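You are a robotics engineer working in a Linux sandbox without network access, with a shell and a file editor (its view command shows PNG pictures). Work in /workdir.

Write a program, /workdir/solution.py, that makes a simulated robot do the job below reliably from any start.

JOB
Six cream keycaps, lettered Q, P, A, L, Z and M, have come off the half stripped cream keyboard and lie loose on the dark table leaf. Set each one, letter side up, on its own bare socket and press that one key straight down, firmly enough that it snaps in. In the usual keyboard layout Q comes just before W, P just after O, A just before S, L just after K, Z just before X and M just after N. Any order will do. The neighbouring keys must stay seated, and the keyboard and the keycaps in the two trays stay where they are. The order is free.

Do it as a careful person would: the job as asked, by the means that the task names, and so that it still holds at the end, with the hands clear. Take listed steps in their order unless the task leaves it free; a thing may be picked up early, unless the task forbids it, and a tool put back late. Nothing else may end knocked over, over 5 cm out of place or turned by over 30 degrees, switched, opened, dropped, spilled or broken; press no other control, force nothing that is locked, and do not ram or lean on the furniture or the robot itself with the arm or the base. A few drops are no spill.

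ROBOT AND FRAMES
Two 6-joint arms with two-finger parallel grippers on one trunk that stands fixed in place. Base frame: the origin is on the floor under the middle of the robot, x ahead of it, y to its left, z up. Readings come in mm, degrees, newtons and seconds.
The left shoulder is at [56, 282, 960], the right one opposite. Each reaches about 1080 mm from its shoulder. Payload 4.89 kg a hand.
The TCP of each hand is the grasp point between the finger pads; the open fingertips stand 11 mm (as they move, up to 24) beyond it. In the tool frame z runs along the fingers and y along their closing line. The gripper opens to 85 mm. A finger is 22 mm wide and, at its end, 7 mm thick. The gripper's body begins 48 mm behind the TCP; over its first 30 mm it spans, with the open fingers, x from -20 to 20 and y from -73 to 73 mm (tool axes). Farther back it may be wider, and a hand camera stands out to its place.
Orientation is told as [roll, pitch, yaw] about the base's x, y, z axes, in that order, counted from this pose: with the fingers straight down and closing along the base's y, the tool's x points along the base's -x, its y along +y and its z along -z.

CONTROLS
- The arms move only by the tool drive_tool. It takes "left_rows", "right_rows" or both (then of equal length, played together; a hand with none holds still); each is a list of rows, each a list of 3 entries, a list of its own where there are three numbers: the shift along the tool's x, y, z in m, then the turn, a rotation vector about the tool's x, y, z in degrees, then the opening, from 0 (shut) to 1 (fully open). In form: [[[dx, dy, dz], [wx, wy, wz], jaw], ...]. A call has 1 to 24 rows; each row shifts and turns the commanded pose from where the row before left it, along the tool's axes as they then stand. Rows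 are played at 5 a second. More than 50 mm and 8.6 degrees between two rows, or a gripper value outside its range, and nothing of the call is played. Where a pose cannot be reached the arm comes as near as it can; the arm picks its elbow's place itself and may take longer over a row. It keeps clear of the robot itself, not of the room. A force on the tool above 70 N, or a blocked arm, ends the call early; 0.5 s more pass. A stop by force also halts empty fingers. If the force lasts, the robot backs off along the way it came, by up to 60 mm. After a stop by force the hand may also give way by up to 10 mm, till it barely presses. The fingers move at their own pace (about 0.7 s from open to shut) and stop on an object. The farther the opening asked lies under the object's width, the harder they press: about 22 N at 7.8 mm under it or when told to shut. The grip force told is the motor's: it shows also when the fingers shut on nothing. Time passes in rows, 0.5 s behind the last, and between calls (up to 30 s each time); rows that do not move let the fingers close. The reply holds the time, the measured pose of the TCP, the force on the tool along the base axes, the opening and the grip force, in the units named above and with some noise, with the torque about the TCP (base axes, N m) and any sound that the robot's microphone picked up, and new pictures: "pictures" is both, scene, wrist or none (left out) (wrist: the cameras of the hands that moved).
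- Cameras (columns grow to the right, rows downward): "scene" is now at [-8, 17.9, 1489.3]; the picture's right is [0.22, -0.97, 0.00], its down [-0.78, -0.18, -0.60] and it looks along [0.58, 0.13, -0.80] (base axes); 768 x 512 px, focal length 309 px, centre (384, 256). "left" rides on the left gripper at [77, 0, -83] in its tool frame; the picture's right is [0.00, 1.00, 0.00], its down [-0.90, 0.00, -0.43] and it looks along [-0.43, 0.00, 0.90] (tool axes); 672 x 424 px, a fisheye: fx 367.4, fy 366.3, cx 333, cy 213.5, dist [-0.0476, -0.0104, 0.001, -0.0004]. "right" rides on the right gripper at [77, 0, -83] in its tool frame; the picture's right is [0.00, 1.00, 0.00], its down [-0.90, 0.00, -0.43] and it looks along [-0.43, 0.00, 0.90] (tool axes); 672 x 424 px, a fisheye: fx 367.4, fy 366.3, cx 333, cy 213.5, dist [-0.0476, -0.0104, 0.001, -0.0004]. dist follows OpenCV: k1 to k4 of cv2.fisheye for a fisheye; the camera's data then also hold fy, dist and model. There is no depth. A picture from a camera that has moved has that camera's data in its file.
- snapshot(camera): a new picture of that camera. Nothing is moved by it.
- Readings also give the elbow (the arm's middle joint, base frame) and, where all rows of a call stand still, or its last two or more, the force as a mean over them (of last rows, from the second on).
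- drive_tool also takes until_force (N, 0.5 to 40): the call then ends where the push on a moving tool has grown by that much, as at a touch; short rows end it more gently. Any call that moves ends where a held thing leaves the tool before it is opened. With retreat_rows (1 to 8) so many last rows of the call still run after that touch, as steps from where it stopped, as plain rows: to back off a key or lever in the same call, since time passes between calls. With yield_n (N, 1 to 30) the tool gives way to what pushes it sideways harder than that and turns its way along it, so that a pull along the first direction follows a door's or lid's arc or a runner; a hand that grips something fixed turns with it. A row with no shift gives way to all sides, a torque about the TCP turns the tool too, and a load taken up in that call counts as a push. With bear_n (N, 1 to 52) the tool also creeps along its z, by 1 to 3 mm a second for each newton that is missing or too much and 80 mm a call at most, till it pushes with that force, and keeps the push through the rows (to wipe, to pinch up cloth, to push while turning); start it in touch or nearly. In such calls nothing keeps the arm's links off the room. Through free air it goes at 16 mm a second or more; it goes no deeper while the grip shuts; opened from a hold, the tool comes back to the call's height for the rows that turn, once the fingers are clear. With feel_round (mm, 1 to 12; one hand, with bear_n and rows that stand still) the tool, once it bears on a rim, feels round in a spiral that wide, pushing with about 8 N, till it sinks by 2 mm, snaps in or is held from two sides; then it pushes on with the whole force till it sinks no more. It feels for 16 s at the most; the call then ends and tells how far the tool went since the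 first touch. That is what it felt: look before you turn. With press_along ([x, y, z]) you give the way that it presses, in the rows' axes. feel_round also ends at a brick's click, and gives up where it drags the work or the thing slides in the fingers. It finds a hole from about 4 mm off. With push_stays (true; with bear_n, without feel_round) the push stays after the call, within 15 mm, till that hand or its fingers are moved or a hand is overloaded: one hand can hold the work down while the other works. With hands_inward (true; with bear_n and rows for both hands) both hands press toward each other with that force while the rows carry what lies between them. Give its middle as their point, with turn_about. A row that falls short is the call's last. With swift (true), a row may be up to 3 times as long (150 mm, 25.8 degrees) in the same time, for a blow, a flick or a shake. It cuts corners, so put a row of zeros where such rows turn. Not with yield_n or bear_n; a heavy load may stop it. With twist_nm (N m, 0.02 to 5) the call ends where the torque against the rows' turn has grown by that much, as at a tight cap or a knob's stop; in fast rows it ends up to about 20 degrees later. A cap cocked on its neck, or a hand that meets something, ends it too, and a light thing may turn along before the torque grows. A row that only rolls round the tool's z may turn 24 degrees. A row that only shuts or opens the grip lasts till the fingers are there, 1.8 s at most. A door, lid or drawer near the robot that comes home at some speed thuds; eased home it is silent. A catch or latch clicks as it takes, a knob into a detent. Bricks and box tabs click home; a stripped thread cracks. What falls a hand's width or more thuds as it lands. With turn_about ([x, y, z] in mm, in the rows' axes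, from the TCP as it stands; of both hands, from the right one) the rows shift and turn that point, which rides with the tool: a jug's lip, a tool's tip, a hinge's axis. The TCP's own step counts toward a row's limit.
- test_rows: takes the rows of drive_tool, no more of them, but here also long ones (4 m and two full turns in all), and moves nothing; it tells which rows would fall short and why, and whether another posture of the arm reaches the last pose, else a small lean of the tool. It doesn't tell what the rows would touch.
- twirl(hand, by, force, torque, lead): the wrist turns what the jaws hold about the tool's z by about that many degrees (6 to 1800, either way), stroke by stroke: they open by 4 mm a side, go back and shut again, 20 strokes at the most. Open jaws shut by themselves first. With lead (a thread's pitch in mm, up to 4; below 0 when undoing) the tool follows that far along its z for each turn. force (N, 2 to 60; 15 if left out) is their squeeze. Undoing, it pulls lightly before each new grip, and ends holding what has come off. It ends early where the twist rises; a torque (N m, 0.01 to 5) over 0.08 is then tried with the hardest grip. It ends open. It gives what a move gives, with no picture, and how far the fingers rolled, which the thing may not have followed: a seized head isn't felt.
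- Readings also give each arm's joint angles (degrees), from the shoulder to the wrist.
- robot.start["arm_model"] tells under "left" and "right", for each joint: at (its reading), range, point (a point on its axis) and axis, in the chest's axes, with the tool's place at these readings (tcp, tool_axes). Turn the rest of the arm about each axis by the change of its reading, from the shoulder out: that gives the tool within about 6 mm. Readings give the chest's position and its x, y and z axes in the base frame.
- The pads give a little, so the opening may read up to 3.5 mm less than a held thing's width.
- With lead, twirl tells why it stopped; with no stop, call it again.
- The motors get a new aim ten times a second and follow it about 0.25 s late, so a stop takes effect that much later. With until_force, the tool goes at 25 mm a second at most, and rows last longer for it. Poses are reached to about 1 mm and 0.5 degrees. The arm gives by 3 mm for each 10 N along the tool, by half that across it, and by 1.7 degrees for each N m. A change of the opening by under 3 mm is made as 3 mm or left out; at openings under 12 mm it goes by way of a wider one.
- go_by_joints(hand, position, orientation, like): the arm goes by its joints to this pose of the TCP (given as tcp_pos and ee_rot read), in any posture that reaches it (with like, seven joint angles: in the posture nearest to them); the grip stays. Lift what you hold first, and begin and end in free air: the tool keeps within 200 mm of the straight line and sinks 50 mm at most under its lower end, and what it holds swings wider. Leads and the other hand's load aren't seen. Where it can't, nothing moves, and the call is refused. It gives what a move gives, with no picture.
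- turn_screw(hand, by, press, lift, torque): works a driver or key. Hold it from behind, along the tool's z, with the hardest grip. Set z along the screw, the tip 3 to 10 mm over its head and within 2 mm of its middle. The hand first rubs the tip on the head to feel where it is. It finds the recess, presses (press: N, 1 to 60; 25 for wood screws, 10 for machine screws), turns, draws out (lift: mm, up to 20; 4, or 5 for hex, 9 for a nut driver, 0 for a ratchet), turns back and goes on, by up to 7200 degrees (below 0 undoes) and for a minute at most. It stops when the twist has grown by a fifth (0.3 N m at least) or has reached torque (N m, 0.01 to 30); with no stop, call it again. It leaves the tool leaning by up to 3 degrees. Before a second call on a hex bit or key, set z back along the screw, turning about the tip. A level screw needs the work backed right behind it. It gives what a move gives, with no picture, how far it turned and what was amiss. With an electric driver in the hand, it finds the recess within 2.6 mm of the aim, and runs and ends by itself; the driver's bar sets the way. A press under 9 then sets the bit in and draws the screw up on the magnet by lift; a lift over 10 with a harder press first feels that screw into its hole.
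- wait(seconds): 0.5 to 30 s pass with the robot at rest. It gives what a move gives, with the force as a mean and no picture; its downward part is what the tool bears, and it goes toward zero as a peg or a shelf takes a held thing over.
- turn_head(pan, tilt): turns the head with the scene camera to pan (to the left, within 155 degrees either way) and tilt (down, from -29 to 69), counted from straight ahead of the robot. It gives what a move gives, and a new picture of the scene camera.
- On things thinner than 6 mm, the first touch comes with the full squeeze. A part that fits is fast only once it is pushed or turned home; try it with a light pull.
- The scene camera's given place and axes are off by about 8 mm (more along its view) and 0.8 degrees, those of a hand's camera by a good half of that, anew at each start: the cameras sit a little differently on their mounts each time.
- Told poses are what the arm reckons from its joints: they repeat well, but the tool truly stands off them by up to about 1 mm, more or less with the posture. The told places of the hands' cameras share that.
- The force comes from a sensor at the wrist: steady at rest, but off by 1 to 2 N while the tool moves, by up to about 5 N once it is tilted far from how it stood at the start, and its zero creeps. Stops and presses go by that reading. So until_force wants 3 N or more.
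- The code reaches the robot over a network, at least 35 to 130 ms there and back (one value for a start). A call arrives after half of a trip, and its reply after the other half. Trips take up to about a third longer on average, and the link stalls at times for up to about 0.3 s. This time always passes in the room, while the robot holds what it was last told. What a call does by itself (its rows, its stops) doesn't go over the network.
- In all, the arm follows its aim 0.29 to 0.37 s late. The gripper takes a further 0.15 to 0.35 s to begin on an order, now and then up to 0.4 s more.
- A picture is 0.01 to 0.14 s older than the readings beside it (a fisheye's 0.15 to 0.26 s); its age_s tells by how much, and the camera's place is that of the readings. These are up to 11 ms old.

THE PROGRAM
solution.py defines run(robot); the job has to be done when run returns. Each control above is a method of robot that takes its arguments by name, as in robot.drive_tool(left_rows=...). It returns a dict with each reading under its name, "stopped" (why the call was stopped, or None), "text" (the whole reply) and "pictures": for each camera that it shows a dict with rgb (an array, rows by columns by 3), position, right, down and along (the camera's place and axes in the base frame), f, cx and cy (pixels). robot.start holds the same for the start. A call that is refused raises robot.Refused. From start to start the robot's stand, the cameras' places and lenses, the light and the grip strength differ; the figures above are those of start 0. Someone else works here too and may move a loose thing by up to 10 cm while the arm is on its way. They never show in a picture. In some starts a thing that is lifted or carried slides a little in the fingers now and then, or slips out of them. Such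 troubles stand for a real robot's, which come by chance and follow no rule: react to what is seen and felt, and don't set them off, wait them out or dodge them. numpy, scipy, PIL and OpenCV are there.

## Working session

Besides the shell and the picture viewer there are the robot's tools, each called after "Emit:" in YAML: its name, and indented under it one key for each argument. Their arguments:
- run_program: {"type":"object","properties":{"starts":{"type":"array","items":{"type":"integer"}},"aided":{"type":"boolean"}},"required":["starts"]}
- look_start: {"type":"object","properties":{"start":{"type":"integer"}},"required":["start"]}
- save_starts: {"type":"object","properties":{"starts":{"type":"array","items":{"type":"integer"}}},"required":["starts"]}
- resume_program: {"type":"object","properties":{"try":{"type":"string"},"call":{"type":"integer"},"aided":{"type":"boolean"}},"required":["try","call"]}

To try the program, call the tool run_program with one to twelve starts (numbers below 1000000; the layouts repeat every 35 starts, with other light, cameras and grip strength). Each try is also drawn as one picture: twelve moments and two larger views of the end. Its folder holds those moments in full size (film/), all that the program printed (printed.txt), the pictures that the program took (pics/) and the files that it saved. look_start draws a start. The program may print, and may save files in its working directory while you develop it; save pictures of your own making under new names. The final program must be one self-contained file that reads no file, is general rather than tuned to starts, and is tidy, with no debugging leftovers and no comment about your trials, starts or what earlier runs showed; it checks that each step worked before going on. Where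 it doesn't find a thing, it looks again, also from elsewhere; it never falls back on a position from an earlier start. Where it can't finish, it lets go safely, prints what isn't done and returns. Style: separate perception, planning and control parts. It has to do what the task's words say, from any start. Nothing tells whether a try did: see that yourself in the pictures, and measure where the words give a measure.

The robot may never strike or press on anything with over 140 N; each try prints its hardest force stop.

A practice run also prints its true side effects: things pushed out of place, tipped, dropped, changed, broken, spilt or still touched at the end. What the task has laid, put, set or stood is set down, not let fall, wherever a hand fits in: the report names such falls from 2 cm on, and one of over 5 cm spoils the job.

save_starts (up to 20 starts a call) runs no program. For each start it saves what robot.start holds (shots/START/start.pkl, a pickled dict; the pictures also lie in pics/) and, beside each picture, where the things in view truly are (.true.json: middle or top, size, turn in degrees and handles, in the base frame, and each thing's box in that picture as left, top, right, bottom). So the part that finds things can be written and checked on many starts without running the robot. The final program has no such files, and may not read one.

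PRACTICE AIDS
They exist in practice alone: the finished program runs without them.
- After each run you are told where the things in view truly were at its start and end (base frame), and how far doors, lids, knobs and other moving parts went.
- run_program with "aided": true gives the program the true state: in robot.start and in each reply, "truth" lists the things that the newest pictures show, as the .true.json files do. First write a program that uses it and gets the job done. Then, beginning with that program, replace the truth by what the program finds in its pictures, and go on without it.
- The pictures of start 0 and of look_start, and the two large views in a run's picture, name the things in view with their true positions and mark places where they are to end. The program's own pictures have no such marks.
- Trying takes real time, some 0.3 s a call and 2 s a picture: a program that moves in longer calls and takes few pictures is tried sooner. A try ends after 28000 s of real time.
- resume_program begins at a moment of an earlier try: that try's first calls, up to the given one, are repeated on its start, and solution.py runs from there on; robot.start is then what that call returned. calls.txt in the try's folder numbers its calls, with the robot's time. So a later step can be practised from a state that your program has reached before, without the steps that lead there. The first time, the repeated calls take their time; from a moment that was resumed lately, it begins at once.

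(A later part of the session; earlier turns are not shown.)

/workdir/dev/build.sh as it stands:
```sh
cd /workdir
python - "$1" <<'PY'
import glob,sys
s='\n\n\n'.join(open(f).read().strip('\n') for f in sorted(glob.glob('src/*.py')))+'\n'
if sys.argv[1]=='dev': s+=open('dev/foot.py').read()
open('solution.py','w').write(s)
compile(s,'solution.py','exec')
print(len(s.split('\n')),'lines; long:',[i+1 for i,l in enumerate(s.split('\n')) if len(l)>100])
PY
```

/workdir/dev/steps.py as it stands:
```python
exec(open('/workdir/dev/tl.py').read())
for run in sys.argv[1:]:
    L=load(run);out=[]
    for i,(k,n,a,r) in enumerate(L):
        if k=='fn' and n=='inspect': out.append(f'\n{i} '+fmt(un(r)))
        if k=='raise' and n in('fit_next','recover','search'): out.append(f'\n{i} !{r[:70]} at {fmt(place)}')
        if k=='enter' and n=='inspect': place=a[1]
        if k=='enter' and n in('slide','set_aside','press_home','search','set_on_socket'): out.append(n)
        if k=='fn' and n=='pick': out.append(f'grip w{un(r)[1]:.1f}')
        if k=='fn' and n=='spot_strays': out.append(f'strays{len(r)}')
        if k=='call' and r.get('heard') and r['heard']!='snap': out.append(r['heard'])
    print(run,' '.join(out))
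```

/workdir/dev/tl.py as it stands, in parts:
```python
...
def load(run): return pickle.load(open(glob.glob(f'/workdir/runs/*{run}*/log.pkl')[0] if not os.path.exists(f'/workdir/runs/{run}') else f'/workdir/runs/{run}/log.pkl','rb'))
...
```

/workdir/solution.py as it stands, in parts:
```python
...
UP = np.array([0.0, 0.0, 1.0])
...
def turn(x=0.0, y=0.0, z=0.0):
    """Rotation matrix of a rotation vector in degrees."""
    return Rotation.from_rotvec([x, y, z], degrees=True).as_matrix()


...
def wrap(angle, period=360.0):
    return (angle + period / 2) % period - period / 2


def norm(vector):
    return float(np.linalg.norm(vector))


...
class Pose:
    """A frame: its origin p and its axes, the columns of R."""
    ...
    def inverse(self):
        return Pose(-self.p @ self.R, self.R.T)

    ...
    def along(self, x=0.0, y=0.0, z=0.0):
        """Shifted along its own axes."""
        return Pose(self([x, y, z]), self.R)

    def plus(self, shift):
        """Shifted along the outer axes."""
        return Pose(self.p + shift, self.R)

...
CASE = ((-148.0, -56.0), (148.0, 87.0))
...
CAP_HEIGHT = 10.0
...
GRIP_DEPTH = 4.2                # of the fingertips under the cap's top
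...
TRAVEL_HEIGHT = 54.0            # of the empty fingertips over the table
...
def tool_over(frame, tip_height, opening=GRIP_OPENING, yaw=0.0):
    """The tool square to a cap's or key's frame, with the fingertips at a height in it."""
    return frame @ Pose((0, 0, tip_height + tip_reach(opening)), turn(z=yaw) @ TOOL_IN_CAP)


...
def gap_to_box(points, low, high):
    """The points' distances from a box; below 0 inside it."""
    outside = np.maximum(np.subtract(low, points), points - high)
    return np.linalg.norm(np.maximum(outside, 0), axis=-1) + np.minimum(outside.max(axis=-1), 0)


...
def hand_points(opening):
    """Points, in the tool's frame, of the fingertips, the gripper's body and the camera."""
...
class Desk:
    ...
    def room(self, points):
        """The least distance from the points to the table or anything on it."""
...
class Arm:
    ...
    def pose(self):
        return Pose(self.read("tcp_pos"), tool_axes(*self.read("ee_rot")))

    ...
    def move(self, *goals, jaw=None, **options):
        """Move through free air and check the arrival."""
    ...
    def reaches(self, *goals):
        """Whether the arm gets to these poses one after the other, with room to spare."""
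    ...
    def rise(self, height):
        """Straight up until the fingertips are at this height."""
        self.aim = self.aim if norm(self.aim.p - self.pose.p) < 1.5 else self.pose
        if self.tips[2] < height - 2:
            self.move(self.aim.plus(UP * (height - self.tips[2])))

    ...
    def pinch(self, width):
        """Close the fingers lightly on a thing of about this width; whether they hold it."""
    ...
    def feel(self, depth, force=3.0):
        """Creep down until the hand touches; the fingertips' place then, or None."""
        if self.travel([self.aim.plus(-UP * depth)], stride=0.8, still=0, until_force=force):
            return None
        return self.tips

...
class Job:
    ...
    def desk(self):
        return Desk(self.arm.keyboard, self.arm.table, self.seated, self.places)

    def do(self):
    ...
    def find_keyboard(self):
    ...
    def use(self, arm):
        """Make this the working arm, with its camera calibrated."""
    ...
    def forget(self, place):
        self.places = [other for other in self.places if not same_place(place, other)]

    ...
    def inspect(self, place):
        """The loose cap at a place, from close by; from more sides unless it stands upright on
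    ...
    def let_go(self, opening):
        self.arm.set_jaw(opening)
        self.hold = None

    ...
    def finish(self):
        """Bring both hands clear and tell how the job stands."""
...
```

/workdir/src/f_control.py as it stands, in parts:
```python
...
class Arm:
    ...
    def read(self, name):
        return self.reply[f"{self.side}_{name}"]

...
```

Emit:
run_program:
  starts: [0,1,2,3,4,5]

```text
start 0: the program ran to its end; ended at 451 s after 261 calls; force stops 0; side effects: none; picture: runs/027_start0/film.png
truly, at the start (base frame, mm): half stripped keyboard middle [843.0, 50.0, 790.0], turned -90.0 degrees; keycap middle [730.0, -180.0, 785.0], turned -90.0 degrees; keycap middle [730.0, 280.0, 785.0], turned -90.0 degrees; keycap middle [790.0, 350.0, 785.0], turned -90.0 degrees; keycap middle [790.0, -280.0, 785.0], turned -90.0 degrees; keycap middle [809.0, 118.0, 805.0], turned -90.0 degrees; keycap middle [809.0, 99.0, 805.0], turned -90.0 degrees; keycap middle [827.0, 127.0, 807.0], turned -90.0 degrees; keycap middle [850.0, 280.0, 785.0], turned -90.0 degrees; keycap middle [850.0, -180.0, 785.0], turned -90.0 degrees; keycap middle [827.0, 108.0, 807.0], turned -90.0 degrees; keycap middle [846.0, 132.0, 808.0], turned -90.0 degrees; keycap middle [827.0, 89.0, 807.0], turned -90.0 degrees; keycap middle [846.0, 113.0, 808.0], turned -90.0 degrees; keycap middle [827.0, 13.0, 807.0], turned -90.0 degrees; keycap middle [809.0, 42.0, 805.0], turned -90.0 degrees
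truly, at the end (base frame, mm): half stripped keyboard middle [843.0, 50.0, 790.0], turned -90.0 degrees; keycap middle [809.0, 137.0, 805.0], turned -90.0 degrees; keycap middle [828.0, 146.0, 807.0], turned -90.0 degrees; keycap middle [847.0, 150.0, 808.0], turned -90.0 degrees; keycap middle [809.0, 118.0, 805.0], turned -90.0 degrees; keycap middle [828.0, 127.0, 807.0], turned -90.0 degrees; keycap middle [847.0, 131.0, 808.0], turned -90.0 degrees; keycap middle [809.0, 99.0, 805.0], turned -90.0 degrees; keycap middle [828.0, 108.0, 807.0], turned -90.0 degrees; keycap middle [847.0, 112.0, 808.0], turned -90.0 degrees; keycap middle [809.0, 80.0, 805.0], turned -90.0 degrees; keycap middle [828.0, 89.0, 807.0], turned -90.0 degrees
truly, parts that move: pliers handle turns from 0 (shut) to 32 (open) degrees: 0 at the start, 0 to 0 on the way, 0 at the end
Q [679. 231.] 27; L [893. 269.] 0; A [761. 257.] 5; P [ 824. -335.] 13; M [ 859. -140.] 59; Z [ 686. -102.] 44; 
All caps are seated.

start 1: the program ran to its end; ended at 448 s after 244 calls; force stops 0; side effects: none; picture: runs/027_start1/film.png
truly, at the start (base frame, mm): half stripped keyboard middle [843.0, -50.0, 790.0], turned -90.0 degrees; keycap middle [730.0, -280.0, 785.0], turned -90.0 degrees; keycap middle [730.0, 180.0, 785.0], turned -90.0 degrees; keycap middle [790.0, 250.0, 785.0], turned -90.0 degrees; keycap middle [809.0, -58.0, 805.0], turned -90.0 degrees; keycap middle [827.0, -87.0, 807.0], turned -90.0 degrees; keycap middle [809.0, -39.0, 805.0], turned -90.0 degrees; keycap middle [827.0, -68.0, 807.0], turned -90.0 degrees; keycap middle [846.0, -101.0, 808.0], turned -90.0 degrees; keycap middle [790.0, -380.0, 785.0], turned -90.0 degrees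; keycap middle [809.0, -20.0, 805.0], turned -90.0 degrees; keycap middle [827.0, -49.0, 807.0], turned -90.0 degrees; keycap middle [846.0, -82.0, 808.0], turned -90.0 degrees; keycap middle [827.0, -30.0, 807.0], turned -90.0 degrees; keycap middle [846.0, -63.0, 808.0], turned -90.0 degrees; keycap middle [809.0, -1.0, 805.0], turned -90.0 degrees
truly, at the end (base frame, mm): half stripped keyboard middle [843.0, -50.0, 790.0], turned -90.0 degrees; keycap middle [828.0, -106.0, 807.0], turned -90.0 degrees; keycap middle [847.0, -120.0, 808.0], turned -90.0 degrees; keycap middle [809.0, -77.0, 805.0], turned -89.0 degrees; keycap middle [847.0, -101.0, 808.0], turned -90.0 degrees; keycap middle [828.0, -87.0, 807.0], turned -90.0 degrees
truly, parts that move: pliers handle turns from 0 (shut) to 32 (open) degrees: 0 at the start, 0 to 0 on the way, 0 at the end
Q [725. 258.] -6; L [852. 270.] -64; A [827. 189.] 57; P [ 883. -405.] 4; Z [ 721. -235.] -27; M [ 870. -343.] 6; 
All caps are seated.

start 2: the program ran to its end; ended at 531 s after 268 calls; force stops 0; side effects: none; picture: runs/027_start2/film.png
truly, at the start (base frame, mm): half stripped keyboard middle [843.0, 0.0, 790.0], turned -90.0 degrees; keycap middle [730.0, -230.0, 785.0], turned -90.0 degrees; keycap middle [730.0, 230.0, 785.0], turned -90.0 degrees; keycap middle [790.0, -330.0, 785.0], turned -90.0 degrees; keycap middle [790.0, 300.0, 785.0], turned -90.0 degrees; keycap middle [850.0, -230.0, 785.0], turned -90.0 degrees; keycap middle [809.0, 68.0, 805.0], turned -90.0 degrees; keycap middle [827.0, -37.0, 807.0], turned -90.0 degrees; keycap middle [809.0, -8.0, 805.0], turned -90.0 degrees; keycap middle [827.0, 77.0, 807.0], turned -90.0 degrees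; keycap middle [809.0, 49.0, 805.0], turned -90.0 degrees; keycap middle [846.0, -51.0, 808.0], turned -90.0 degrees; keycap middle [850.0, 230.0, 785.0], turned -90.0 degrees; keycap middle [827.0, -18.0, 807.0], turned -90.0 degrees; keycap middle [809.0, 11.0, 805.0], turned -90.0 degrees; keycap middle [846.0, 82.0, 808.0], turned -90.0 degrees
truly, at the end (base frame, mm): half stripped keyboard middle [843.0, 0.0, 790.0], turned -90.0 degrees; keycap middle [809.0, 87.0, 805.0], turned -90.0 degrees; keycap middle [828.0, 96.0, 807.0], turned -90.0 degrees; keycap middle [847.0, 101.0, 808.0], turned -90.0 degrees
Q [712. 316.] 104; L [846. 272.] -45; A [727. 357.] -69; P [ 730. -261.] -87; Z [ 732. -171.] 56; M [ 878. -303.] -113; 
All caps are seated.

start 3: the program ran to its end; ended at 461 s after 248 calls; force stops 0; side effects: none; picture: runs/027_start3/film.png
truly, at the start (base frame, mm): half stripped keyboard middle [843.0, 50.0, 790.0], turned -90.0 degrees; keycap middle [730.0, -180.0, 785.0], turned -90.0 degrees; keycap middle [730.0, 280.0, 785.0], turned -90.0 degrees; keycap middle [790.0, -280.0, 785.0], turned -90.0 degrees; keycap middle [850.0, -180.0, 785.0], turned -90.0 degrees; keycap middle [790.0, 350.0, 785.0], turned -90.0 degrees; keycap middle [809.0, 118.0, 805.0], turned -90.0 degrees; keycap middle [809.0, 99.0, 805.0], turned -90.0 degrees; keycap middle [827.0, 127.0, 807.0], turned -90.0 degrees; keycap middle [809.0, 80.0, 805.0], turned -90.0 degrees; keycap middle [827.0, 108.0, 807.0], turned -90.0 degrees; keycap middle [846.0, 132.0, 808.0], turned -90.0 degrees; keycap middle [850.0, 280.0, 785.0], turned -90.0 degrees; keycap middle [827.0, 89.0, 807.0], turned -90.0 degrees; keycap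 middle [827.0, 13.0, 807.0], turned -90.0 degrees; keycap middle [809.0, 61.0, 805.0], turned -90.0 degrees
truly, at the end (base frame, mm): half stripped keyboard middle [843.0, 50.0, 790.0], turned -90.0 degrees; keycap middle [809.0, 137.0, 805.0], turned -90.0 degrees; keycap middle [828.0, 146.0, 807.0], turned -90.0 degrees; keycap middle [847.0, 150.0, 808.0], turned -90.0 degrees; keycap middle [809.0, 118.0, 805.0], turned -90.0 degrees; keycap middle [828.0, 127.0, 807.0], turned -90.0 degrees; keycap middle [847.0, 131.0, 808.0], turned -90.0 degrees; keycap middle [809.0, 99.0, 805.0], turned -90.0 degrees; keycap middle [828.0, 108.0, 807.0], turned -90.0 degrees; keycap middle [847.0, 112.0, 808.0], turned -90.0 degrees; keycap middle [809.0, 80.0, 805.0], turned -90.0 degrees; keycap middle [828.0, 89.0, 807.0], turned -90.0 degrees
Q [810. 310.] 87; L [872. 239.] -90; A [704. 320.] -78; P [ 741. -286.] -4; Z [ 783. -147.] 59; M [ 757. -195.] -70; 
All caps are seated.

start 4: the program ran to its end; ended at 500 s after 258 calls; force stops 0; side effects: none; picture: runs/027_start4/film.png
truly, at the start (base frame, mm): half stripped keyboard middle [843.0, -50.0, 790.0], turned -90.0 degrees; keycap middle [790.0, 250.0, 785.0], turned -90.0 degrees; keycap middle [730.0, 180.0, 785.0], turned -90.0 degrees; keycap middle [790.0, -380.0, 785.0], turned -90.0 degrees; keycap middle [730.0, -280.0, 785.0], turned -90.0 degrees; keycap middle [850.0, 180.0, 785.0], turned -90.0 degrees; keycap middle [850.0, -280.0, 785.0], turned -90.0 degrees; keycap middle [827.0, 27.0, 807.0], turned -90.0 degrees; keycap middle [809.0, 18.0, 805.0], turned -90.0 degrees; keycap middle [846.0, 32.0, 808.0], turned -90.0 degrees; keycap middle [827.0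, 8.0, 807.0], turned -90.0 degrees; keycap middle [809.0, -1.0, 805.0], turned -90.0 degrees; keycap middle [846.0, 13.0, 808.0], turned -90.0 degrees; keycap middle [827.0, -11.0, 807.0], turned -90.0 degrees; keycap middle [809.0, -20.0, 805.0], turned -90.0 degrees; keycap middle [846.0, -6.0, 808.0], turned -90.0 degrees
truly, at the end (base frame, mm): half stripped keyboard middle [843.0, -50.0, 790.0], turned -90.0 degrees; keycap middle [828.0, -106.0, 807.0], turned -90.0 degrees; keycap middle [847.0, -121.0, 808.0], turned -90.0 degrees; keycap middle [809.0, -77.0, 805.0], turned -90.0 degrees; keycap middle [847.0, -102.0, 808.0], turned -90.0 degrees; keycap middle [828.0, -87.0, 807.0], turned -90.0 degrees
Q [718. 112.] -126; L [851. 244.] -101; A [798. 179.] 4; P [ 720. -388.] -49; Z [ 707. -235.] -48; M [ 820. -367.] -102; 
All caps are seated.

start 5: the program ran to its end; ended at 456 s after 234 calls; force stops 0; side effects: none; picture: runs/027_start5/film.png
truly, at the start (base frame, mm): half stripped keyboard middle [843.0, 0.0, 790.0], turned -90.0 degrees; keycap middle [730.0, -230.0, 785.0], turned -90.0 degrees; keycap middle [730.0, 230.0, 785.0], turned -90.0 degrees; keycap middle [790.0, -330.0, 785.0], turned -90.0 degrees; keycap middle [850.0, -230.0, 785.0], turned -90.0 degrees; keycap middle [809.0, 68.0, 805.0], turned -90.0 degrees; keycap middle [790.0, 300.0, 785.0], turned -90.0 degrees; keycap middle [809.0, 49.0, 805.0], turned -90.0 degrees; keycap middle [827.0, 77.0, 807.0], turned -90.0 degrees; keycap middle [809.0, 30.0, 805.0], turned -90.0 degrees; keycap middle [827.0, 58.0, 807.0], turned -90.0 degrees; keycap middle [846.0, 82.0, 808.0], turned -90.0 degrees; keycap middle [827.0, 39.0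, 807.0], turned -90.0 degrees; keycap middle [809.0, 11.0, 805.0], turned -90.0 degrees; keycap middle [827.0, -37.0, 807.0], turned -90.0 degrees; keycap middle [846.0, -51.0, 808.0], turned -90.0 degrees
truly, at the end (base frame, mm): half stripped keyboard middle [843.0, 0.0, 790.0], turned -90.0 degrees; keycap middle [809.0, 87.0, 805.0], turned -90.0 degrees; keycap middle [828.0, 96.0, 807.0], turned -90.0 degrees; keycap middle [847.0, 101.0, 808.0], turned -91.0 degrees
Q [709. 189.] -2; L [785. 251.] -30; A [755. 228.] 15; P [ 742. -361.] 40; Z [ 681. -284.] 82; M [ 853. -175.] -99; 
All caps are seated.
```

```bash
cd /workdir && cat > dev/scatter2.py <<'E'


def scatter(job, rng):
    """hard places: against the case, next to each other, at the edges; any turn"""
    job.find_keyboard()
    for arm in job.arms:
        job.use(arm)
        mine = [p for p in job.places if p[1] * arm.outward > 100 and not any(p is q for q in DONE)]
        for place in mine:
            job.forget(place)
            try: cap = job.inspect(place)
            except Trouble: continue
            kb = arm.keyboard
            gy = rng.choice([0, 90, -90])
            kind = rng.choice(['case', 'pair', 'edge'], p=[.45, .35, .2])
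            for n in range(100000):
                if n % 3000 == 2999: kind = rng.choice(['case', 'pair', 'edge'])
                goal = np.array([rng.uniform(655, 905), arm.outward * rng.uniform(20, 440), cap.pose.p[2]])
                yaw = rng.uniform(-110, 110)
                frame = Pose(goal, turn(z=kb.heading + yaw)); tool = tool_over(frame, CAP_HEIGHT - GRIP_DEPTH)
                g = gap_to_box(kb.inverse()(goal)[:2], *CASE); d = min([norm((goal - p)[:2]) for p in job.places] + [99])
                if g < 13.5 or d < 23: continue
                if kind == 'case' and g > 19 or kind == 'pair' and d > 28 or kind == 'edge' and 668 < goal[0] < 892: continue
                if job.desk.room(tool(hand_points(21))) < 0.5: continue
                if arm.reaches(tool): break
            t = tool_over(cap.pose, CAP_HEIGHT - GRIP_DEPTH, yaw=gy)
            arm.move(t.along(z=-40), t.along(z=-10), jaw=23); arm.move(t, stride=4); arm.pinch(15.5)
            up = arm.aim.plus(UP * 36)
            arm.move(up, Pose(up.p, tool_over(kb, 0).R), Pose((*tool.p[:2], up.p[2]), tool.R)); arm.move(tool.plus(UP * 5), stride=10)
            arm.feel(9); job.let_go(21); arm.rise(arm.table + TRAVEL_HEIGHT)
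            job.places.append(goal); DONE.append(job.places[-1])
            print(cap.letter, kind, goal[:2].round(), round(wrap(yaw - gy)), end='; ')
    print()
    job.places = []
    job.use(job.arms[0])
DONE = []
def run(robot):
    job = Job(robot)
    scatter(job, np.random.default_rng(int(abs(robot.start['left_tcp_pos'][0]) * 10 + abs(robot.start['right_tcp_pos'][1]) * 1000)))
    job.do(); job.finish()
E
bash dev/build.sh final; cat dev/scatter2.py dev/foot.py >> solution.py
```

```text
1491 lines; long: []
```

Emit:
run_program:
  starts: [0,1,2,3,4,5]

```text
start 0: the program ran to its end; ended at 686 s after 340 calls; force stops 0; side effects: none; picture: runs/028_start0/film.png
truly, at the start (base frame, mm): half stripped keyboard middle [843.0, 50.0, 790.0], turned -90.0 degrees; keycap middle [730.0, -180.0, 785.0], turned -90.0 degrees; keycap middle [730.0, 280.0, 785.0], turned -90.0 degrees; keycap middle [790.0, 350.0, 785.0], turned -90.0 degrees; keycap middle [790.0, -280.0, 785.0], turned -90.0 degrees; keycap middle [809.0, 118.0, 805.0], turned -90.0 degrees; keycap middle [809.0, 99.0, 805.0], turned -90.0 degrees; keycap middle [827.0, 127.0, 807.0], turned -90.0 degrees; keycap middle [850.0, 280.0, 785.0], turned -90.0 degrees; keycap middle [850.0, -180.0, 785.0], turned -90.0 degrees; keycap middle [827.0, 108.0, 807.0], turned -90.0 degrees; keycap middle [846.0, 132.0, 808.0], turned -90.0 degrees; keycap middle [827.0, 89.0, 807.0], turned -90.0 degrees; keycap middle [846.0, 113.0, 808.0], turned -90.0 degrees; keycap middle [827.0, 13.0, 807.0], turned -90.0 degrees; keycap middle [809.0, 42.0, 805.0], turned -90.0 degrees
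truly, at the end (base frame, mm): half stripped keyboard middle [843.0, 50.0, 790.0], turned -90.0 degrees; keycap middle [809.0, 137.0, 805.0], turned -90.0 degrees; keycap middle [828.0, 146.0, 807.0], turned -90.0 degrees; keycap middle [847.0, 151.0, 808.0], turned -90.0 degrees; keycap middle [809.0, 118.0, 805.0], turned -90.0 degrees; keycap middle [828.0, 127.0, 807.0], turned -90.0 degrees; keycap middle [847.0, 132.0, 808.0], turned -90.0 degrees; keycap middle [809.0, 99.0, 805.0], turned -90.0 degrees; keycap middle [828.0, 108.0, 807.0], turned -90.0 degrees; keycap middle [847.0, 113.0, 808.0], turned -90.0 degrees; keycap middle [809.0, 80.0, 805.0], turned -90.0 degrees; keycap middle [828.0, 89.0, 807.0], turned -90.0 degrees
truly, parts that move: pliers handle turns from 0 (shut) to 32 (open) degrees: 0 at the start, 0 to 0 on the way, 0 at the end
L pair [739. 304.] -16; Q case [756. 149.] -86; A case [840. 212.] -1; P pair [ 743. -160.] 130; Z edge [656. -48.] -18; M edge [ 658. -282.] -73; 
Trouble: L has slipped from the fingers.
Trouble: A has slipped from the fingers.
Trouble: M has slipped from the fingers.
All caps are seated.

start 1: the program ran to its end; ended at 577 s after 285 calls; force stops 0; side effects: none; picture: runs/028_start1/film.png
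truly, at the start (base frame, mm): half stripped keyboard middle [843.0, -50.0, 790.0], turned -90.0 degrees; keycap middle [730.0, -280.0, 785.0], turned -90.0 degrees; keycap middle [730.0, 180.0, 785.0], turned -90.0 degrees; keycap middle [790.0, 250.0, 785.0], turned -90.0 degrees; keycap middle [809.0, -58.0, 805.0], turned -90.0 degrees; keycap middle [827.0, -87.0, 807.0], turned -90.0 degrees; keycap middle [809.0, -39.0, 805.0], turned -90.0 degrees; keycap middle [827.0, -68.0, 807.0], turned -90.0 degrees; keycap middle [846.0, -101.0, 808.0], turned -90.0 degrees; keycap middle [790.0, -380.0, 785.0], turned -90.0 degrees; keycap middle [809.0, -20.0, 805.0], turned -90.0 degrees; keycap middle [827.0, -49.0, 807.0], turned -90.0 degrees; keycap middle [846.0, -82.0, 808.0], turned -90.0 degrees; keycap middle [827.0, -30.0, 807.0], turned -90.0 degrees; keycap middle [846.0, -63.0, 808.0], turned -90.0 degrees; keycap middle [809.0, -1.0, 805.0], turned -90.0 degrees
truly, at the end (base frame, mm): half stripped keyboard middle [843.0, -50.0, 790.0], turned -90.0 degrees; keycap middle [828.0, -106.0, 807.0], turned -89.0 degrees; keycap middle [847.0, -120.0, 808.0], turned -90.0 degrees; keycap middle [809.0, -77.0, 805.0], turned -90.0 degrees; keycap middle [847.0, -101.0, 808.0], turned -90.0 degrees; keycap middle [828.0, -87.0, 807.0], turned -90.0 degrees
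Q pair [826. 186.] 2; L case [800. 117.] 94; A pair [852. 181.] 77; P case [ 834. -216.] -16; Z pair [ 876. -272.] -77; M pair [ 854. -232.] 44; 
Trouble: no cap lies where one was seen.
Trouble: the fingers have no room at a cap.
All caps are seated.

start 2: the program ran to its end; ended at 687 s after 336 calls; force stops 0; side effects: none; picture: runs/028_start2/film.png
truly, at the start (base frame, mm): half stripped keyboard middle [843.0, 0.0, 790.0], turned -90.0 degrees; keycap middle [730.0, -230.0, 785.0], turned -90.0 degrees; keycap middle [730.0, 230.0, 785.0], turned -90.0 degrees; keycap middle [790.0, -330.0, 785.0], turned -90.0 degrees; keycap middle [790.0, 300.0, 785.0], turned -90.0 degrees; keycap middle [850.0, -230.0, 785.0], turned -90.0 degrees; keycap middle [809.0, 68.0, 805.0], turned -90.0 degrees; keycap middle [827.0, -37.0, 807.0], turned -90.0 degrees; keycap middle [809.0, -8.0, 805.0], turned -90.0 degrees; keycap middle [827.0, 77.0, 807.0], turned -90.0 degrees; keycap middle [809.0, 49.0, 805.0], turned -90.0 degrees; keycap middle [846.0, -51.0, 808.0], turned -90.0 degrees; keycap middle [850.0, 230.0, 785.0], turned -90.0 degrees; keycap middle [827.0, -18.0, 807.0], turned -90.0 degrees; keycap middle [809.0, 11.0, 805.0], turned -90.0 degrees; keycap middle [846.0, 82.0, 808.0], turned -90.0 degrees
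truly, at the end (base frame, mm): half stripped keyboard middle [843.0, 0.0, 790.0], turned -90.0 degrees; keycap middle [809.0, 87.0, 805.0], turned -90.0 degrees; keycap middle [828.0, 96.0, 807.0], turned -90.0 degrees; keycap middle [847.0, 101.0, 808.0], turned -90.0 degrees
truly, parts that move: pliers handle turns from 0 (shut) to 32 (open) degrees: 0 at the start, 0 to 0 on the way, 0 at the end
Q pair [839. 249.] 27; L case [771. 165.] -89; A case [829. 164.] 2; P case [ 852. -166.] -101; Z edge [ 900. -326.] 151; M pair [ 891. -350.] 164; 
Trouble: no cap lies where one was seen.
Trouble: the fingers missed a cap.
All caps are seated.

start 3: the program ran to its end; ended at 581 s after 294 calls; force stops 0; side effects: none; picture: runs/028_start3/film.png
truly, at the start (base frame, mm): half stripped keyboard middle [843.0, 50.0, 790.0], turned -90.0 degrees; keycap middle [730.0, -180.0, 785.0], turned -90.0 degrees; keycap middle [730.0, 280.0, 785.0], turned -90.0 degrees; keycap middle [790.0, -280.0, 785.0], turned -90.0 degrees; keycap middle [850.0, -180.0, 785.0], turned -90.0 degrees; keycap middle [790.0, 350.0, 785.0], turned -90.0 degrees; keycap middle [809.0, 118.0, 805.0], turned -90.0 degrees; keycap middle [809.0, 99.0, 805.0], turned -90.0 degrees; keycap middle [827.0, 127.0, 807.0], turned -90.0 degrees; keycap middle [809.0, 80.0, 805.0], turned -90.0 degrees; keycap middle [827.0, 108.0, 807.0], turned -90.0 degrees; keycap middle [846.0, 132.0, 808.0], turned -90.0 degrees; keycap middle [850.0, 280.0, 785.0], turned -90.0 degrees; keycap middle [827.0, 89.0, 807.0], turned -90.0 degrees; keycap middle [827.0, 13.0, 807.0], turned -90.0 degrees; keycap middle [809.0, 61.0, 805.0], turned -90.0 degrees
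truly, at the end (base frame, mm): half stripped keyboard middle [843.0, 50.0, 790.0], turned -90.0 degrees; keycap middle [809.0, 137.0, 805.0], turned -90.0 degrees; keycap middle [828.0, 146.0, 807.0], turned -90.0 degrees; keycap middle [847.0, 151.0, 808.0], turned -90.0 degrees; keycap middle [809.0, 118.0, 805.0], turned -90.0 degrees; keycap middle [828.0, 127.0, 807.0], turned -90.0 degrees; keycap middle [847.0, 132.0, 808.0], turned -90.0 degrees; keycap middle [809.0, 99.0, 805.0], turned -90.0 degrees; keycap middle [828.0, 108.0, 807.0], turned -90.0 degrees; keycap middle [847.0, 113.0, 808.0], turned -90.0 degrees; keycap middle [809.0, 80.0, 805.0], turned -90.0 degrees; keycap middle [828.0, 89.0, 807.0], turned -90.0 degrees
truly, parts that move: pliers handle turns from 0 (shut) to 32 (open) degrees: 0 at the start, 0 to 0 on the way, 0 at the end
Q pair [845. 252.] 171; L case [759. 198.] -15; A case [755.  99.] -99; P case [ 813. -117.] -78; Z pair [ 827. -140.] -90; M edge [ 901. -276.] -141; 
Trouble: no cap lies where one was seen.
All caps are seated.

start 4: the program ran to its end; ended at 590 s after 292 calls; force stops 0; side effects: none; picture: runs/028_start4/film.png
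truly, at the start (base frame, mm): half stripped keyboard middle [843.0, -50.0, 790.0], turned -90.0 degrees; keycap middle [790.0, 250.0, 785.0], turned -90.0 degrees; keycap middle [730.0, 180.0, 785.0], turned -90.0 degrees; keycap middle [790.0, -380.0, 785.0], turned -90.0 degrees; keycap middle [730.0, -280.0, 785.0], turned -90.0 degrees; keycap middle [850.0, 180.0, 785.0], turned -90.0 degrees; keycap middle [850.0, -280.0, 785.0], turned -90.0 degrees; keycap middle [827.0, 27.0, 807.0], turned -90.0 degrees; keycap middle [809.0, 18.0, 805.0], turned -90.0 degrees; keycap middle [846.0, 32.0, 808.0], turned -90.0 degrees; keycap middle [827.0, 8.0, 807.0], turned -90.0 degrees; keycap middle [809.0, -1.0, 805.0], turned -90.0 degrees; keycap middle [846.0, 13.0, 808.0], turned -90.0 degrees; keycap middle [827.0, -11.0, 807.0], turned -90.0 degrees; keycap middle [809.0, -20.0, 805.0], turned -90.0 degrees; keycap middle [846.0, -6.0, 808.0], turned -90.0 degrees
truly, at the end (base frame, mm): half stripped keyboard middle [843.0, -50.0, 790.0], turned -90.0 degrees; keycap middle [828.0, -106.0, 807.0], turned -90.0 degrees; keycap middle [847.0, -120.0, 808.0], turned -90.0 degrees; keycap middle [809.0, -77.0, 805.0], turned -90.0 degrees; keycap middle [847.0, -101.0, 808.0], turned -90.0 degrees; keycap middle [828.0, -87.0, 807.0], turned -90.0 degrees
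Q pair [865. 200.] 59; L case [777. 117.] -167; A case [847. 117.] -14; P case [755. -88.] -99; Z edge [657. -43.] -75; M pair [742. -64.] -139; 
All caps are seated.

start 5: the program ran to its end; ended at 812 s after 361 calls; force stops 0; side effects: none; picture: runs/028_start5/film.png
truly, at the start (base frame, mm): half stripped keyboard middle [843.0, 0.0, 790.0], turned -90.0 degrees; keycap middle [730.0, -230.0, 785.0], turned -90.0 degrees; keycap middle [730.0, 230.0, 785.0], turned -90.0 degrees; keycap middle [790.0, -330.0, 785.0], turned -90.0 degrees; keycap middle [850.0, -230.0, 785.0], turned -90.0 degrees; keycap middle [809.0, 68.0, 805.0], turned -90.0 degrees; keycap middle [790.0, 300.0, 785.0], turned -90.0 degrees; keycap middle [809.0, 49.0, 805.0], turned -90.0 degrees; keycap middle [827.0, 77.0, 807.0], turned -90.0 degrees; keycap middle [809.0, 30.0, 805.0], turned -90.0 degrees; keycap middle [827.0, 58.0, 807.0], turned -90.0 degrees; keycap middle [846.0, 82.0, 808.0], turned -90.0 degrees; keycap middle [827.0, 39.0, 807.0], turned -90.0 degrees; keycap middle [809.0, 11.0, 805.0], turned -90.0 degrees; keycap middle [827.0, -37.0, 807.0], turned -90.0 degrees; keycap middle [846.0, -51.0, 808.0], turned -90.0 degrees
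truly, at the end (base frame, mm): half stripped keyboard middle [843.0, 0.0, 790.0], turned -90.0 degrees; keycap middle [769.0, 166.0, 785.0], turned 12.0 degrees; keycap middle [809.0, 87.0, 805.0], turned -90.0 degrees; keycap middle [828.0, 96.0, 807.0], turned -90.0 degrees
Q case [769. 166.] 102; L case [891. 165.] -173; A edge [658. 179.] 83; P edge [ 662. -268.] 166; Z case [ 808. -166.] -97; M pair [ 689. -268.] -14; 
Trouble: the fingers missed a cap.
Trouble: no cap lies where one was seen.
Trouble: the fingers missed a cap.
Trouble: no cap lies where one was seen.
Trouble: no cap lies where one was seen.
Trouble: no cap lies where one was seen.
Trouble: no cap lies where one was seen.
Not seated: Q.
```

```bash
cd /workdir && python dev/steps.py 028_start0 028_start5 028_start2 028_start1 028_start3| cut -c1-130 | grep -v "s0\.[0-9]*$"; sed -n '/^def spot_caps/,/^def /p' src/d_caps.py; sed -n '/^def spot_strays/,/^def /p' src/d_fallen.py
```

```text
028_start0 
42 L[850.1 279.7 780.0 h-90.2 t0.0]s0.86 
58 Q[730.0 279.6 780.0 h-90.4 t0.0]s0.82 
73 A[790.2 349.9 780.1 h-90.7 t0.0]s0.82 
123 P[789.0 -280.5 779.6 h-91.1 t0.0]s0.82 
138 Z[728.8 -180.4 779.5 h-91.0 t0.0]s0.78 
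153 M[849.0 -180.4 779.6 h-91.4 t0.0]s0.86 search strays0 
189 L[738.5 304.4 779.9 h-107.7 t0.0]s0.91 grip w15.0 set_on_socket 
212 !L has slipped from the fingers at [737.3 303.  780. ] strays0 
235 L[738.8 272.4 780.0 h-109.5 t0.0]s0.90 grip w15.0 set_on_socket press_home 
297 Q[755.9 149.3 780.1 h-176.9 t0.0]s0.88 grip w15.7 set_aside 
326 Q[726.5 154.6 780.0 h-90.9 t0.0]s0.78 grip w15.0 set_on_socket press_home 
392 None[802.4 293.4 788.7 h-24.8 t103.6]s0.95 grip w18.0 set_aside 
420 A[726.8 263.4 780.0 h3.1 t0.0]s0.82 grip w15.0 set_on_socket 
444 !A has slipped from the fingers at [727.6 260.1 780. ] strays0 
467 A[806.8 235.7 780.0 h-67.5 t0.0]s0.94 grip w15.0 set_on_socket press_home 
527 Z[655.3 -47.2 779.6 h-109.2 t0.0]s0.90 grip w15.0 set_aside 
559 Z[726.6 4.0 780.0 h-90.8 t0.0]s0.69 grip w15.0 set_on_socket press_home search strays0 strays0 
648 P[742.2 -159.9 779.6 h39.5 t0.0]s1.00 grip w15.0 set_aside 
679 P[725.8 -161.1 779.6 h-178.5 t0.0]s0.84 grip w15.0 set_on_socket press_home search strays0 strays0 
778 M[658.4 -284.0 779.6 h-163.9 t0.1]s0.95 grip w15.0 set_on_socket 
803 !M has slipped from the fingers at [ 658.  -285.6  779.6] strays0 
826 M[737.6 15.5 779.6 h-93.5 t0.0]s0.78 grip w15.0 set_on_socket press_home
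028_start5 
42 Q[730.0 229.9 780.0 h-90.8 t0.0]s0.82 
63 L[850.2 229.5 780.0 h-90.8 t0.0]s0.78 
79 A[789.7 299.8 780.0 h-90.6 t0.0]s0.78 
128 P[789.5 -331.5 780.2 h-90.9 t0.0]s0.87 
146 Z[729.9 -231.4 780.2 h-90.3 t0.0]s0.69 
163 M[849.9 -231.5 780.2 h-90.4 t0.0]s0.82 search strays2 
200 Z[806.0 -159.2 797.8 h-179.8 t13.3]s0.41 
218 !the fingers missed a cap at [ 801.  -157.   799.3] strays1 
245 !no cap lies where one was seen at [760.2 157.8 795.7] strays2 
267 A[657.8 179.0 779.9 h-8.9 t0.0]s0.82 grip w15.0 set_on_socket press_home 
330 L[891.5 164.6 779.9 h95.0 t0.0]s0.77 grip w15.7 set_aside 
360 L[727.6 164.6 780.0 h-90.9 t0.0]s0.82 grip w15.0 set_on_socket press_home 
420 M[688.8 -269.5 780.2 h-104.1 t0.0]s0.78 grip w15.0 set_on_socket press_home 
484 Z[805.4 -159.1 797.6 h178.5 t11.7]s0.39 
502 !the fingers missed a cap at [ 801.  -160.   799.3] strays1 
529 !no cap lies where one was seen at [760.6 156.9 795.8] strays3 
555 !no cap lies where one was seen at [ 869.7 -145.2  805.4] strays1 
581 !no cap lies where one was seen at [760.6 157.9 795.8] strays3 
607 !no cap lies where one was seen at [ 869.7 -145.2  805.4] strays1 
629 Z[807.7 -167.1 780.2 h172.5 t0.0]s0.78 grip w15.0 set_on_socket press_home search strays1 strays1 
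726 P[661.5 -271.0 780.2 h75.4 t0.0]s0.89 grip w15.0 set_aside 
757 P[726.8 -213.6 780.2 h-179.6 t0.0]s0.81 grip w15.0 set_on_socket press_home search strays1 strays1 search strays1 strays1
028_start2 
42 Q[729.4 229.4 779.5 h-90.8 t0.0]s0.87 
57 L[849.8 229.7 779.6 h-90.8 t0.0]s0.86 
82 A[789.7 299.5 779.6 h-90.4 t0.0]s0.84 
132 P[789.1 -329.7 779.9 h-90.6 t0.0]s0.86 
151 Z[728.9 -229.7 779.9 h-90.3 t0.0]s0.81 
166 M[848.9 -229.9 779.9 h-90.5 t0.0]s0.78 search strays1 
204 !no cap lies where one was seen at [ 840.1 -152.4  802.5] strays0 
226 P[850.8 -165.4 779.9 h168.5 t0.0]s0.78 grip w15.0 set_aside 
256 P[725.1 -164.6 779.9 h-90.6 t0.0]s0.83 grip w15.0 set_on_socket press_home 
313 M[889.9 -348.7 780.0 h73.7 t0.0]s0.92 
334 !the fingers missed a cap at [ 891.7 -351.   779.9] strays0 
357 Z[897.9 -331.1 779.9 h63.1 t0.0]s0.93 grip w15.7 set_aside 
388 Z[724.7 -208.8 779.9 h-90.6 t0.0]s0.83 grip w15.0 set_on_socket press_home 
449 A[827.7 164.3 779.5 h-88.6 t0.0]s0.95 grip w15.7 set_aside 
483 A[726.1 164.6 779.6 h-91.0 t0.0]s0.82 grip w15.0 set_on_socket press_home 
541 Q[838.7 244.7 779.6 h-63.4 t0.0]s1.00 grip w15.7 set_aside 
572 Q[726.1 209.8 779.6 h-90.9 t0.0]s0.82 grip w15.0 set_on_socket press_home 
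634 L[850.6 227.7 779.6 h-87.4 t0.0]s0.85 grip w15.0 set_on_socket press_home 
697 M[889.8 -349.4 779.8 h73.0 t0.0]s0.82 grip w15.0 set_aside 
728 M[724.8 -208.3 780.0 h179.3 t0.0]s0.81 grip w15.0 set_on_socket press_home
028_start1 
42 Q[730.5 180.8 780.1 h-90.2 t0.0]s0.86 
63 L[850.6 181.2 780.2 h-90.3 t0.0]s0.85 
84 A[790.4 251.0 780.2 h-90.3 t0.0]s0.82 
133 P[789.4 -380.1 779.8 h-90.3 t0.0]s0.82 
149 Z[729.2 -280.3 779.8 h-90.5 t0.0]s0.82 
164 M[849.1 -280.4 779.8 h-90.8 t0.0]s0.87 search strays2 
200 !no cap lies where one was seen at [ 812.2 -142.8  800.2] strays1 
222 P[832.6 -216.2 779.8 h-106.8 t0.0]s0.92 
228 !the fingers have no room at a cap at [ 832.3 -217.9  779.8] strays1 
250 M[852.1 -231.9 779.8 h-46.8 t0.0]s1.00 grip w15.7 set_aside 
279 M[725.5 -229.5 779.8 h-91.1 t0.0]s0.82 grip w15.0 set_on_socket press_home 
341 Z[875.5 -271.5 779.8 h-167.1 t0.0]s1.00 grip w15.0 set_on_socket press_home 
401 L[800.0 118.0 780.2 h3.3 t0.0]s0.83 grip w15.0 set_aside 
433 L[725.5 -5.0 779.8 h-89.7 t0.1]s0.86 grip w15.0 set_on_socket press_home 
492 Q[826.8 186.0 780.2 h-88.6 t0.0]s0.87 grip w15.0 set_on_socket press_home 
552 A[851.8 180.7 780.2 h-13.6 t0.0]s0.96 grip w15.0 set_on_socket press_home 
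611 P[832.7 -216.2 779.8 h-106.8 t0.0]s0.85 grip w15.7 set_aside 
641 P[725.7 -214.5 779.8 h-90.4 t0.0]s0.82 grip w15.0 set_on_socket press_home
028_start3 
42 Q[730.2 279.9 780.1 h-90.6 t0.0]s0.77 
59 L[850.3 280.0 780.2 h-89.1 t0.0]s0.76 
80 A[790.4 350.0 780.1 h-90.1 t0.0]s0.82 
129 P[790.2 -280.5 780.8 h-92.0 t0.0]s0.82 
144 Z[730.2 -180.6 780.8 h-91.7 t0.0]s0.86 
161 M[850.6 -180.5 780.8 h-92.3 t0.0]s0.86 search strays1 
199 !no cap lies where one was seen at [ 806.5 -108.8  799.9] strays0 
221 Z[827.8 -141.4 780.9 h-179.2 t0.0]s0.87 grip w15.0 set_aside 
252 Z[727.0 4.4 780.1 h-90.6 t0.0]s0.82 grip w15.0 set_on_socket press_home 
311 A[755.7 100.1 780.1 h172.4 t0.0]s0.67 grip w15.7 set_aside 
342 A[727.8 94.8 780.1 h-90.4 t0.0]s0.87 grip w15.0 set_on_socket press_home 
403 L[759.7 198.6 780.1 h-105.8 t0.0]s1.00 grip w15.0 set_on_socket press_home 
462 Q[845.9 251.0 780.1 h80.4 t0.0]s0.94 grip w15.0 set_aside 
491 Q[727.2 245.1 780.1 h-179.2 t0.0]s0.81 grip w15.0 set_on_socket press_home 
551 M[902.4 -276.6 780.7 h127.9 t0.0]s1.00 grip w15.0 set_aside 
580 M[727.4 -161.3 780.8 h-179.7 t0.0]s0.79 grip w15.0 set_on_socket press_home 
641 P[813.1 -116.8 780.8 h-167.1 t0.1]s1.00 grip w15.0 set_on_socket press_home
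def spot_caps(view, keyboard, around, half=210):
    """Places on the dark table, near a point on it, where a bright thing of a cap's size lies."""
    points, image, bright = bright_on_table(view, keyboard, around, half, 1.0)
    strength = cv2.GaussianBlur(bright, (0, 0), 6)
    peaks = (strength == cv2.dilate(strength, np.ones((21, 21)))) & (strength > 45)
    places = []
    for point in points[peaks]:
        distance = np.linalg.norm(points - point, axis=-1)
        ring = image[(distance > 18) & (distance < 26) & (image > 0)]
        shade = np.percentile(image[distance < 7], 70)
        area = np.sum(bright[distance < 18] > 0.4 * bright[distance < 7].max())
        if (np.abs(point - around).max() < half - 20 and area > 200 and len(ring) > 350
                and np.percentile(ring, 70) < 0.65 * shade):
            places.append(point - np.append(CAP_HEIGHT / 2 * view.lean(Pose(), point), 0))
    return places


def outline_template(view, pose, step):
def spot_strays(view, keyboard, seated_places):
    """Places on the keyboard where a white thing of a cap's size lies that is no seated key."""
    plane = keyboard.along(z=CAP_MIDDLE[2])
    points = grid(steps(CASE[1][0] + 12, 1.0), np.arange(CASE[0][1] - 12, 2.5 * PITCH))
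    image = view.at_points(plane(points), blue=True) * view.shows(plane(points))
    keys = np.zeros(image.shape, np.uint8)
    for place in seated_places:
        outline = outline_in_plane(view, plane, keyboard(place + CAP_CORNERS * (1.1, 1.1, 1)))
        cv2.fillConvexPoly(keys, (outline - points[0, 0, :2]).round().astype(np.int32), 1)
    white = np.percentile(image[keys > 0], 70)
    plain = cv2.morphologyEx(image * (keys == 0), cv2.MORPH_CLOSE, np.ones((3, 3)))
    disc = cv2.getStructuringElement(cv2.MORPH_ELLIPSE, (13, 13))
    solid = cv2.GaussianBlur(cv2.erode(plain, disc) + 0.2 * plain, (0, 0), 1.0)
    peaks = (solid == cv2.dilate(solid, np.ones((17, 17)))) & (solid > 0.86 * white)
    return list(keyboard(points[peaks]))


def likeness(view, pose, shifts):
```

```bash
cd /workdir && cat > dev/t21.py <<'E'
exec(open('/workdir/dev/tl.py').read())
L=load(sys.argv[1])
for lo,hi in eval(sys.argv[2]):
    for i in range(lo,hi):
        k,n,a,r=L[i]
        if k=='call' and n=='drive_tool':
            h='left' if 'left_rows' in a else 'right'
            print(i,r['time'],r[h+'_tcp_pos'],'o',r[h+'_opening'],'ask %.1f'%(a[h+'_rows'][-1][2]*85),'ff',r[h+'_finger_force'],len(a[h+'_rows']),(r['stopped'] or '')[:90],r.get('heard',''))
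    print()
E
python dev/t21.py 028_start0 "[(76,90),(192,212),(424,444),(781,803)]"; sed -n '/^def bright_on_table/,/^def /p' src/d_caps.py
```

```text
76 97.1 [790.4, 350.2, 810.1] o 22.9 ask 23.0 ff 0.0 5  
77 103.1 [790.4, 350.2, 810.1] o 14.8 ask 13.5 ff 1.8 3  
78 108.5 [840.0, 211.7, 846.1] o 13.7 ask 13.5 ff 0.0 24  
79 109.4 [840.0, 211.9, 846.1] o 13.7 ask 13.5 ff 0.1 1  
80 111.2 [839.9, 211.6, 815.8] o 13.7 ask 13.5 ff 0.0 6  
81 114.3 [839.8, 211.7, 807.1] o 13.7 ask 13.5 ff 0.0 12  
83 115.9 [839.8, 211.7, 807.1] o 20.7 ask 21.0 ff 0.1 3  
85 117.3 [839.8, 211.6, 858.0] o 20.7 ask 21.0 ff 0.2 4  
86 120.7 [599.8, 400.3, 1029.8] o 20.7 ask 21.0 ff 0.1 13  
88 123.8 [799.6, -10.6, 998.6] o 85.1 ask 85.0 ff 0.1 12  

194 237.8 [739.2, 305.2, 821.8] o 25.2 ask 25.0 ff 0.0 6  
196 239.7 [739.2, 304.1, 810.3] o 25.2 ask 25.0 ff 0.1 6  
197 241.3 [739.5, 303.9, 809.4] o 14.1 ask 13.0 ff 1.8 3  
201 246.8 [736.0, 20.7, 814.8] o 13.3 ask 13.0 ff 0.1 24  
202 250.0 [822.9, -7.0, 837.9] o 13.3 ask 13.0 ff 0.0 13  

425 398.2 [726.3, 263.2, 821.8] o 25.2 ask 25.0 ff 0.0 15  
427 400.1 [727.4, 263.4, 809.7] o 25.2 ask 25.0 ff 0.0 6  
428 401.8 [727.4, 263.4, 809.8] o 14.1 ask 13.0 ff 1.2 3  
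429 403.0 [727.4, 263.4, 809.8] o 18.1 ask 17.8 ff 0.0 3  
430 404.6 [727.4, 263.4, 809.8] o 14.1 ask 12.8 ff 2.1 3  
434 409.9 [825.0, 145.5, 838.5] o 12.9 ask 12.8 ff 0.1 23  

783 622.5 [658.5, -283.9, 821.8] o 25.2 ask 25.0 ff 0.0 12  
785 624.4 [658.1, -283.9, 809.8] o 25.2 ask 25.0 ff 0.1 6  
786 626.0 [658.1, -283.9, 809.9] o 14.1 ask 13.0 ff 0.7 3  
787 627.6 [658.2, -283.9, 809.9] o 17.8 ask 17.8 ff 0.0 3  
788 629.1 [658.2, -283.9, 809.9] o 14.1 ask 12.8 ff 2.2 3  
792 634.5 [735.6, 16.2, 824.7] o 12.9 ask 12.8 ff 0.1 24  
793 636.9 [805.6, 22.5, 836.7] o 12.9 ask 12.8 ff 0.1 9  

def bright_on_table(view, keyboard, middle, half, step):
    """The table around a point, seen from above: its points, their brightness (0 where hidden)
    and how much brighter than its surroundings each is."""
    plane, points = Pose(middle), grid(steps(half, step), steps(half, step))
    image = cv2.GaussianBlur(view.at_points(plane(points)), (0, 0), 0.7)
    known = view.shows(plane(points)) & ~keyboard_cover(view, keyboard, plane, points)
    window = np.ones((2 * int(18 / step) + 1,) * 2)
    ground = cv2.dilate(cv2.erode(np.where(known, image, np.float32(255)), window), window)
    return plane(points), image * known, (image - ground) * known


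def spot_caps(view, keyboard, around, half=210):
```

```bash
cd /workdir && cat > dev/t22.py <<'E'
exec(open('/workdir/dev/tl.py').read())
rows=[]
for pre in sys.argv[1:]:
  for d in sorted(glob.glob(f'/workdir/runs/{pre}*')):
    L=load(os.path.basename(d));last=None;out=[]
    for i,(k,n,a,r) in enumerate(L):
        if k=='call' and n=='drive_tool':
            h='left' if 'left_rows' in a else 'right';last=(r[h+'_finger_force'],r[h+'_opening'],a[h+'_rows'][-1][2]*85)
        if k=='fn' and n=='pick': p=last;first=True
        if k=='fn' and n=='carry' and first:
            first=False;out.append(f"{p[0]:.1f}>{last[0]:.1f}"+('!' if last[0]<.4 else ''));rows.append((p[0],last[0],p[1]-p[2]))
    print(os.path.basename(d),' '.join(out))
r=np.array(rows)
for lo,hi in((0,2.3),(2.3,3),(3,5),(5,8),(8,30)):
    m=(r[:,0]>=lo)&(r[:,0]<hi);print(lo,hi,m.sum(),(r[m,1]<.4).sum())
E
python dev/t22.py 015 025 027 028
```

```text
015_start0 
015_start10 
015_start11 
015_start12 
015_start13 
015_start3 
015_start4 
015_start6 
015_start8 
015_start9 
025_start17 1.6>1.2 1.7>1.2 1.8>2.0 2.1>1.7 1.6>1.6 2.1>2.0
025_start18 2.4>1.8 3.6>3.1 2.2>2.4 2.3>2.8 1.7>1.0 2.8>2.1 1.9>1.8
025_start25 3.3>3.3 2.3>2.6 2.2>2.6 2.6>2.5 3.5>2.9 2.5>3.0
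025_start26 2.0>1.6 4.3>3.1 2.6>2.5 2.9>2.7 3.5>3.9 2.3>2.7
025_start27 2.0>1.9 1.9>1.7 1.8>1.7 2.3>2.5 1.7>1.7 1.9>1.5
025_start28 3.5>3.9 2.2>3.0 2.8>2.7 3.5>3.4 3.5>3.0 2.1>2.7
025_start29 1.4>1.0 2.2>1.9 2.1>2.3 2.3>2.6 2.3>1.9 1.9>1.6
025_start30 2.2>1.9 2.4>2.6 3.9>3.9 2.2>1.9 2.5>2.8 3.1>3.4
025_start31 2.9>2.9 2.0>1.7 2.7>2.6 2.5>1.8 1.9>1.4 2.3>2.2
025_start32 2.5>2.5 2.1>2.8 1.6>2.1 2.8>2.3 2.2>2.1 2.2>2.3
025_start33 2.2>1.3 1.9>2.7 2.5>2.8 2.9>2.7 2.4>2.6 1.6>1.9
025_start34 2.1>1.2 1.6>1.5 2.7>2.3 2.1>2.4 1.7>1.8 2.3>2.1
027_start0 1.6>1.5 1.7>1.6 2.0>1.9 1.7>1.6 2.8>2.2 1.8>1.6 1.7>1.9
027_start1 3.1>2.4 2.8>2.8 3.5>3.7 4.4>4.8 3.6>3.1 3.4>3.5 3.5>3.5
027_start2 1.8>1.9 2.3>1.9 1.9>1.8 2.0>2.5 1.9>1.8 2.2>2.0 2.1>2.7 1.8>1.5
027_start3 2.5>2.4 2.1>1.7 3.1>2.7 1.9>2.4 2.8>2.8 1.6>1.8 2.8>2.6
027_start4 2.0>1.8 2.1>2.3 1.9>2.2 1.8>1.7 1.7>1.7 2.1>1.8 1.7>1.9 2.7>2.0
027_start5 2.1>2.3 2.3>1.9 2.7>2.7 3.2>3.1 1.9>2.1 1.9>1.7
028_start0 1.8>0.0! 2.0>1.3 1.8>1.6 1.7>1.4 3.4>3.1 2.1>0.1! 2.2>1.8 2.2>2.1 1.6>2.3 2.1>2.0 1.7>1.7 2.2>0.1! 1.6>1.7
028_start1 4.0>4.6 3.4>2.9 3.6>3.1 3.2>3.1 2.4>2.2 3.4>3.0 3.3>3.0 2.7>2.6 3.6>3.9
028_start2 1.8>2.2 2.1>2.3 2.3>2.3 2.6>2.2 1.4>2.1 2.5>1.9 2.0>1.7 1.8>2.5 1.7>2.0 2.2>2.0 1.8>1.8
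028_start3 1.9>1.6 2.3>2.4 3.7>3.4 2.6>2.5 2.5>2.6 1.7>2.5 2.7>2.6 2.1>2.0 3.2>2.7 3.2>2.8
028_start4 1.4>1.7 1.8>2.5 2.0>2.6 1.7>1.4 2.0>2.3 2.2>2.7 1.6>1.7 1.9>2.9 2.1>2.1 2.1>2.0
028_start5 1.9>1.7 1.8>1.8 2.5>2.5 2.8>2.7 2.1>2.5 2.5>2.6 2.4>2.6
0 2.3 99 3
2.3 3 48 0
3 5 29 0
5 8 0 0
8 30 0 0
```

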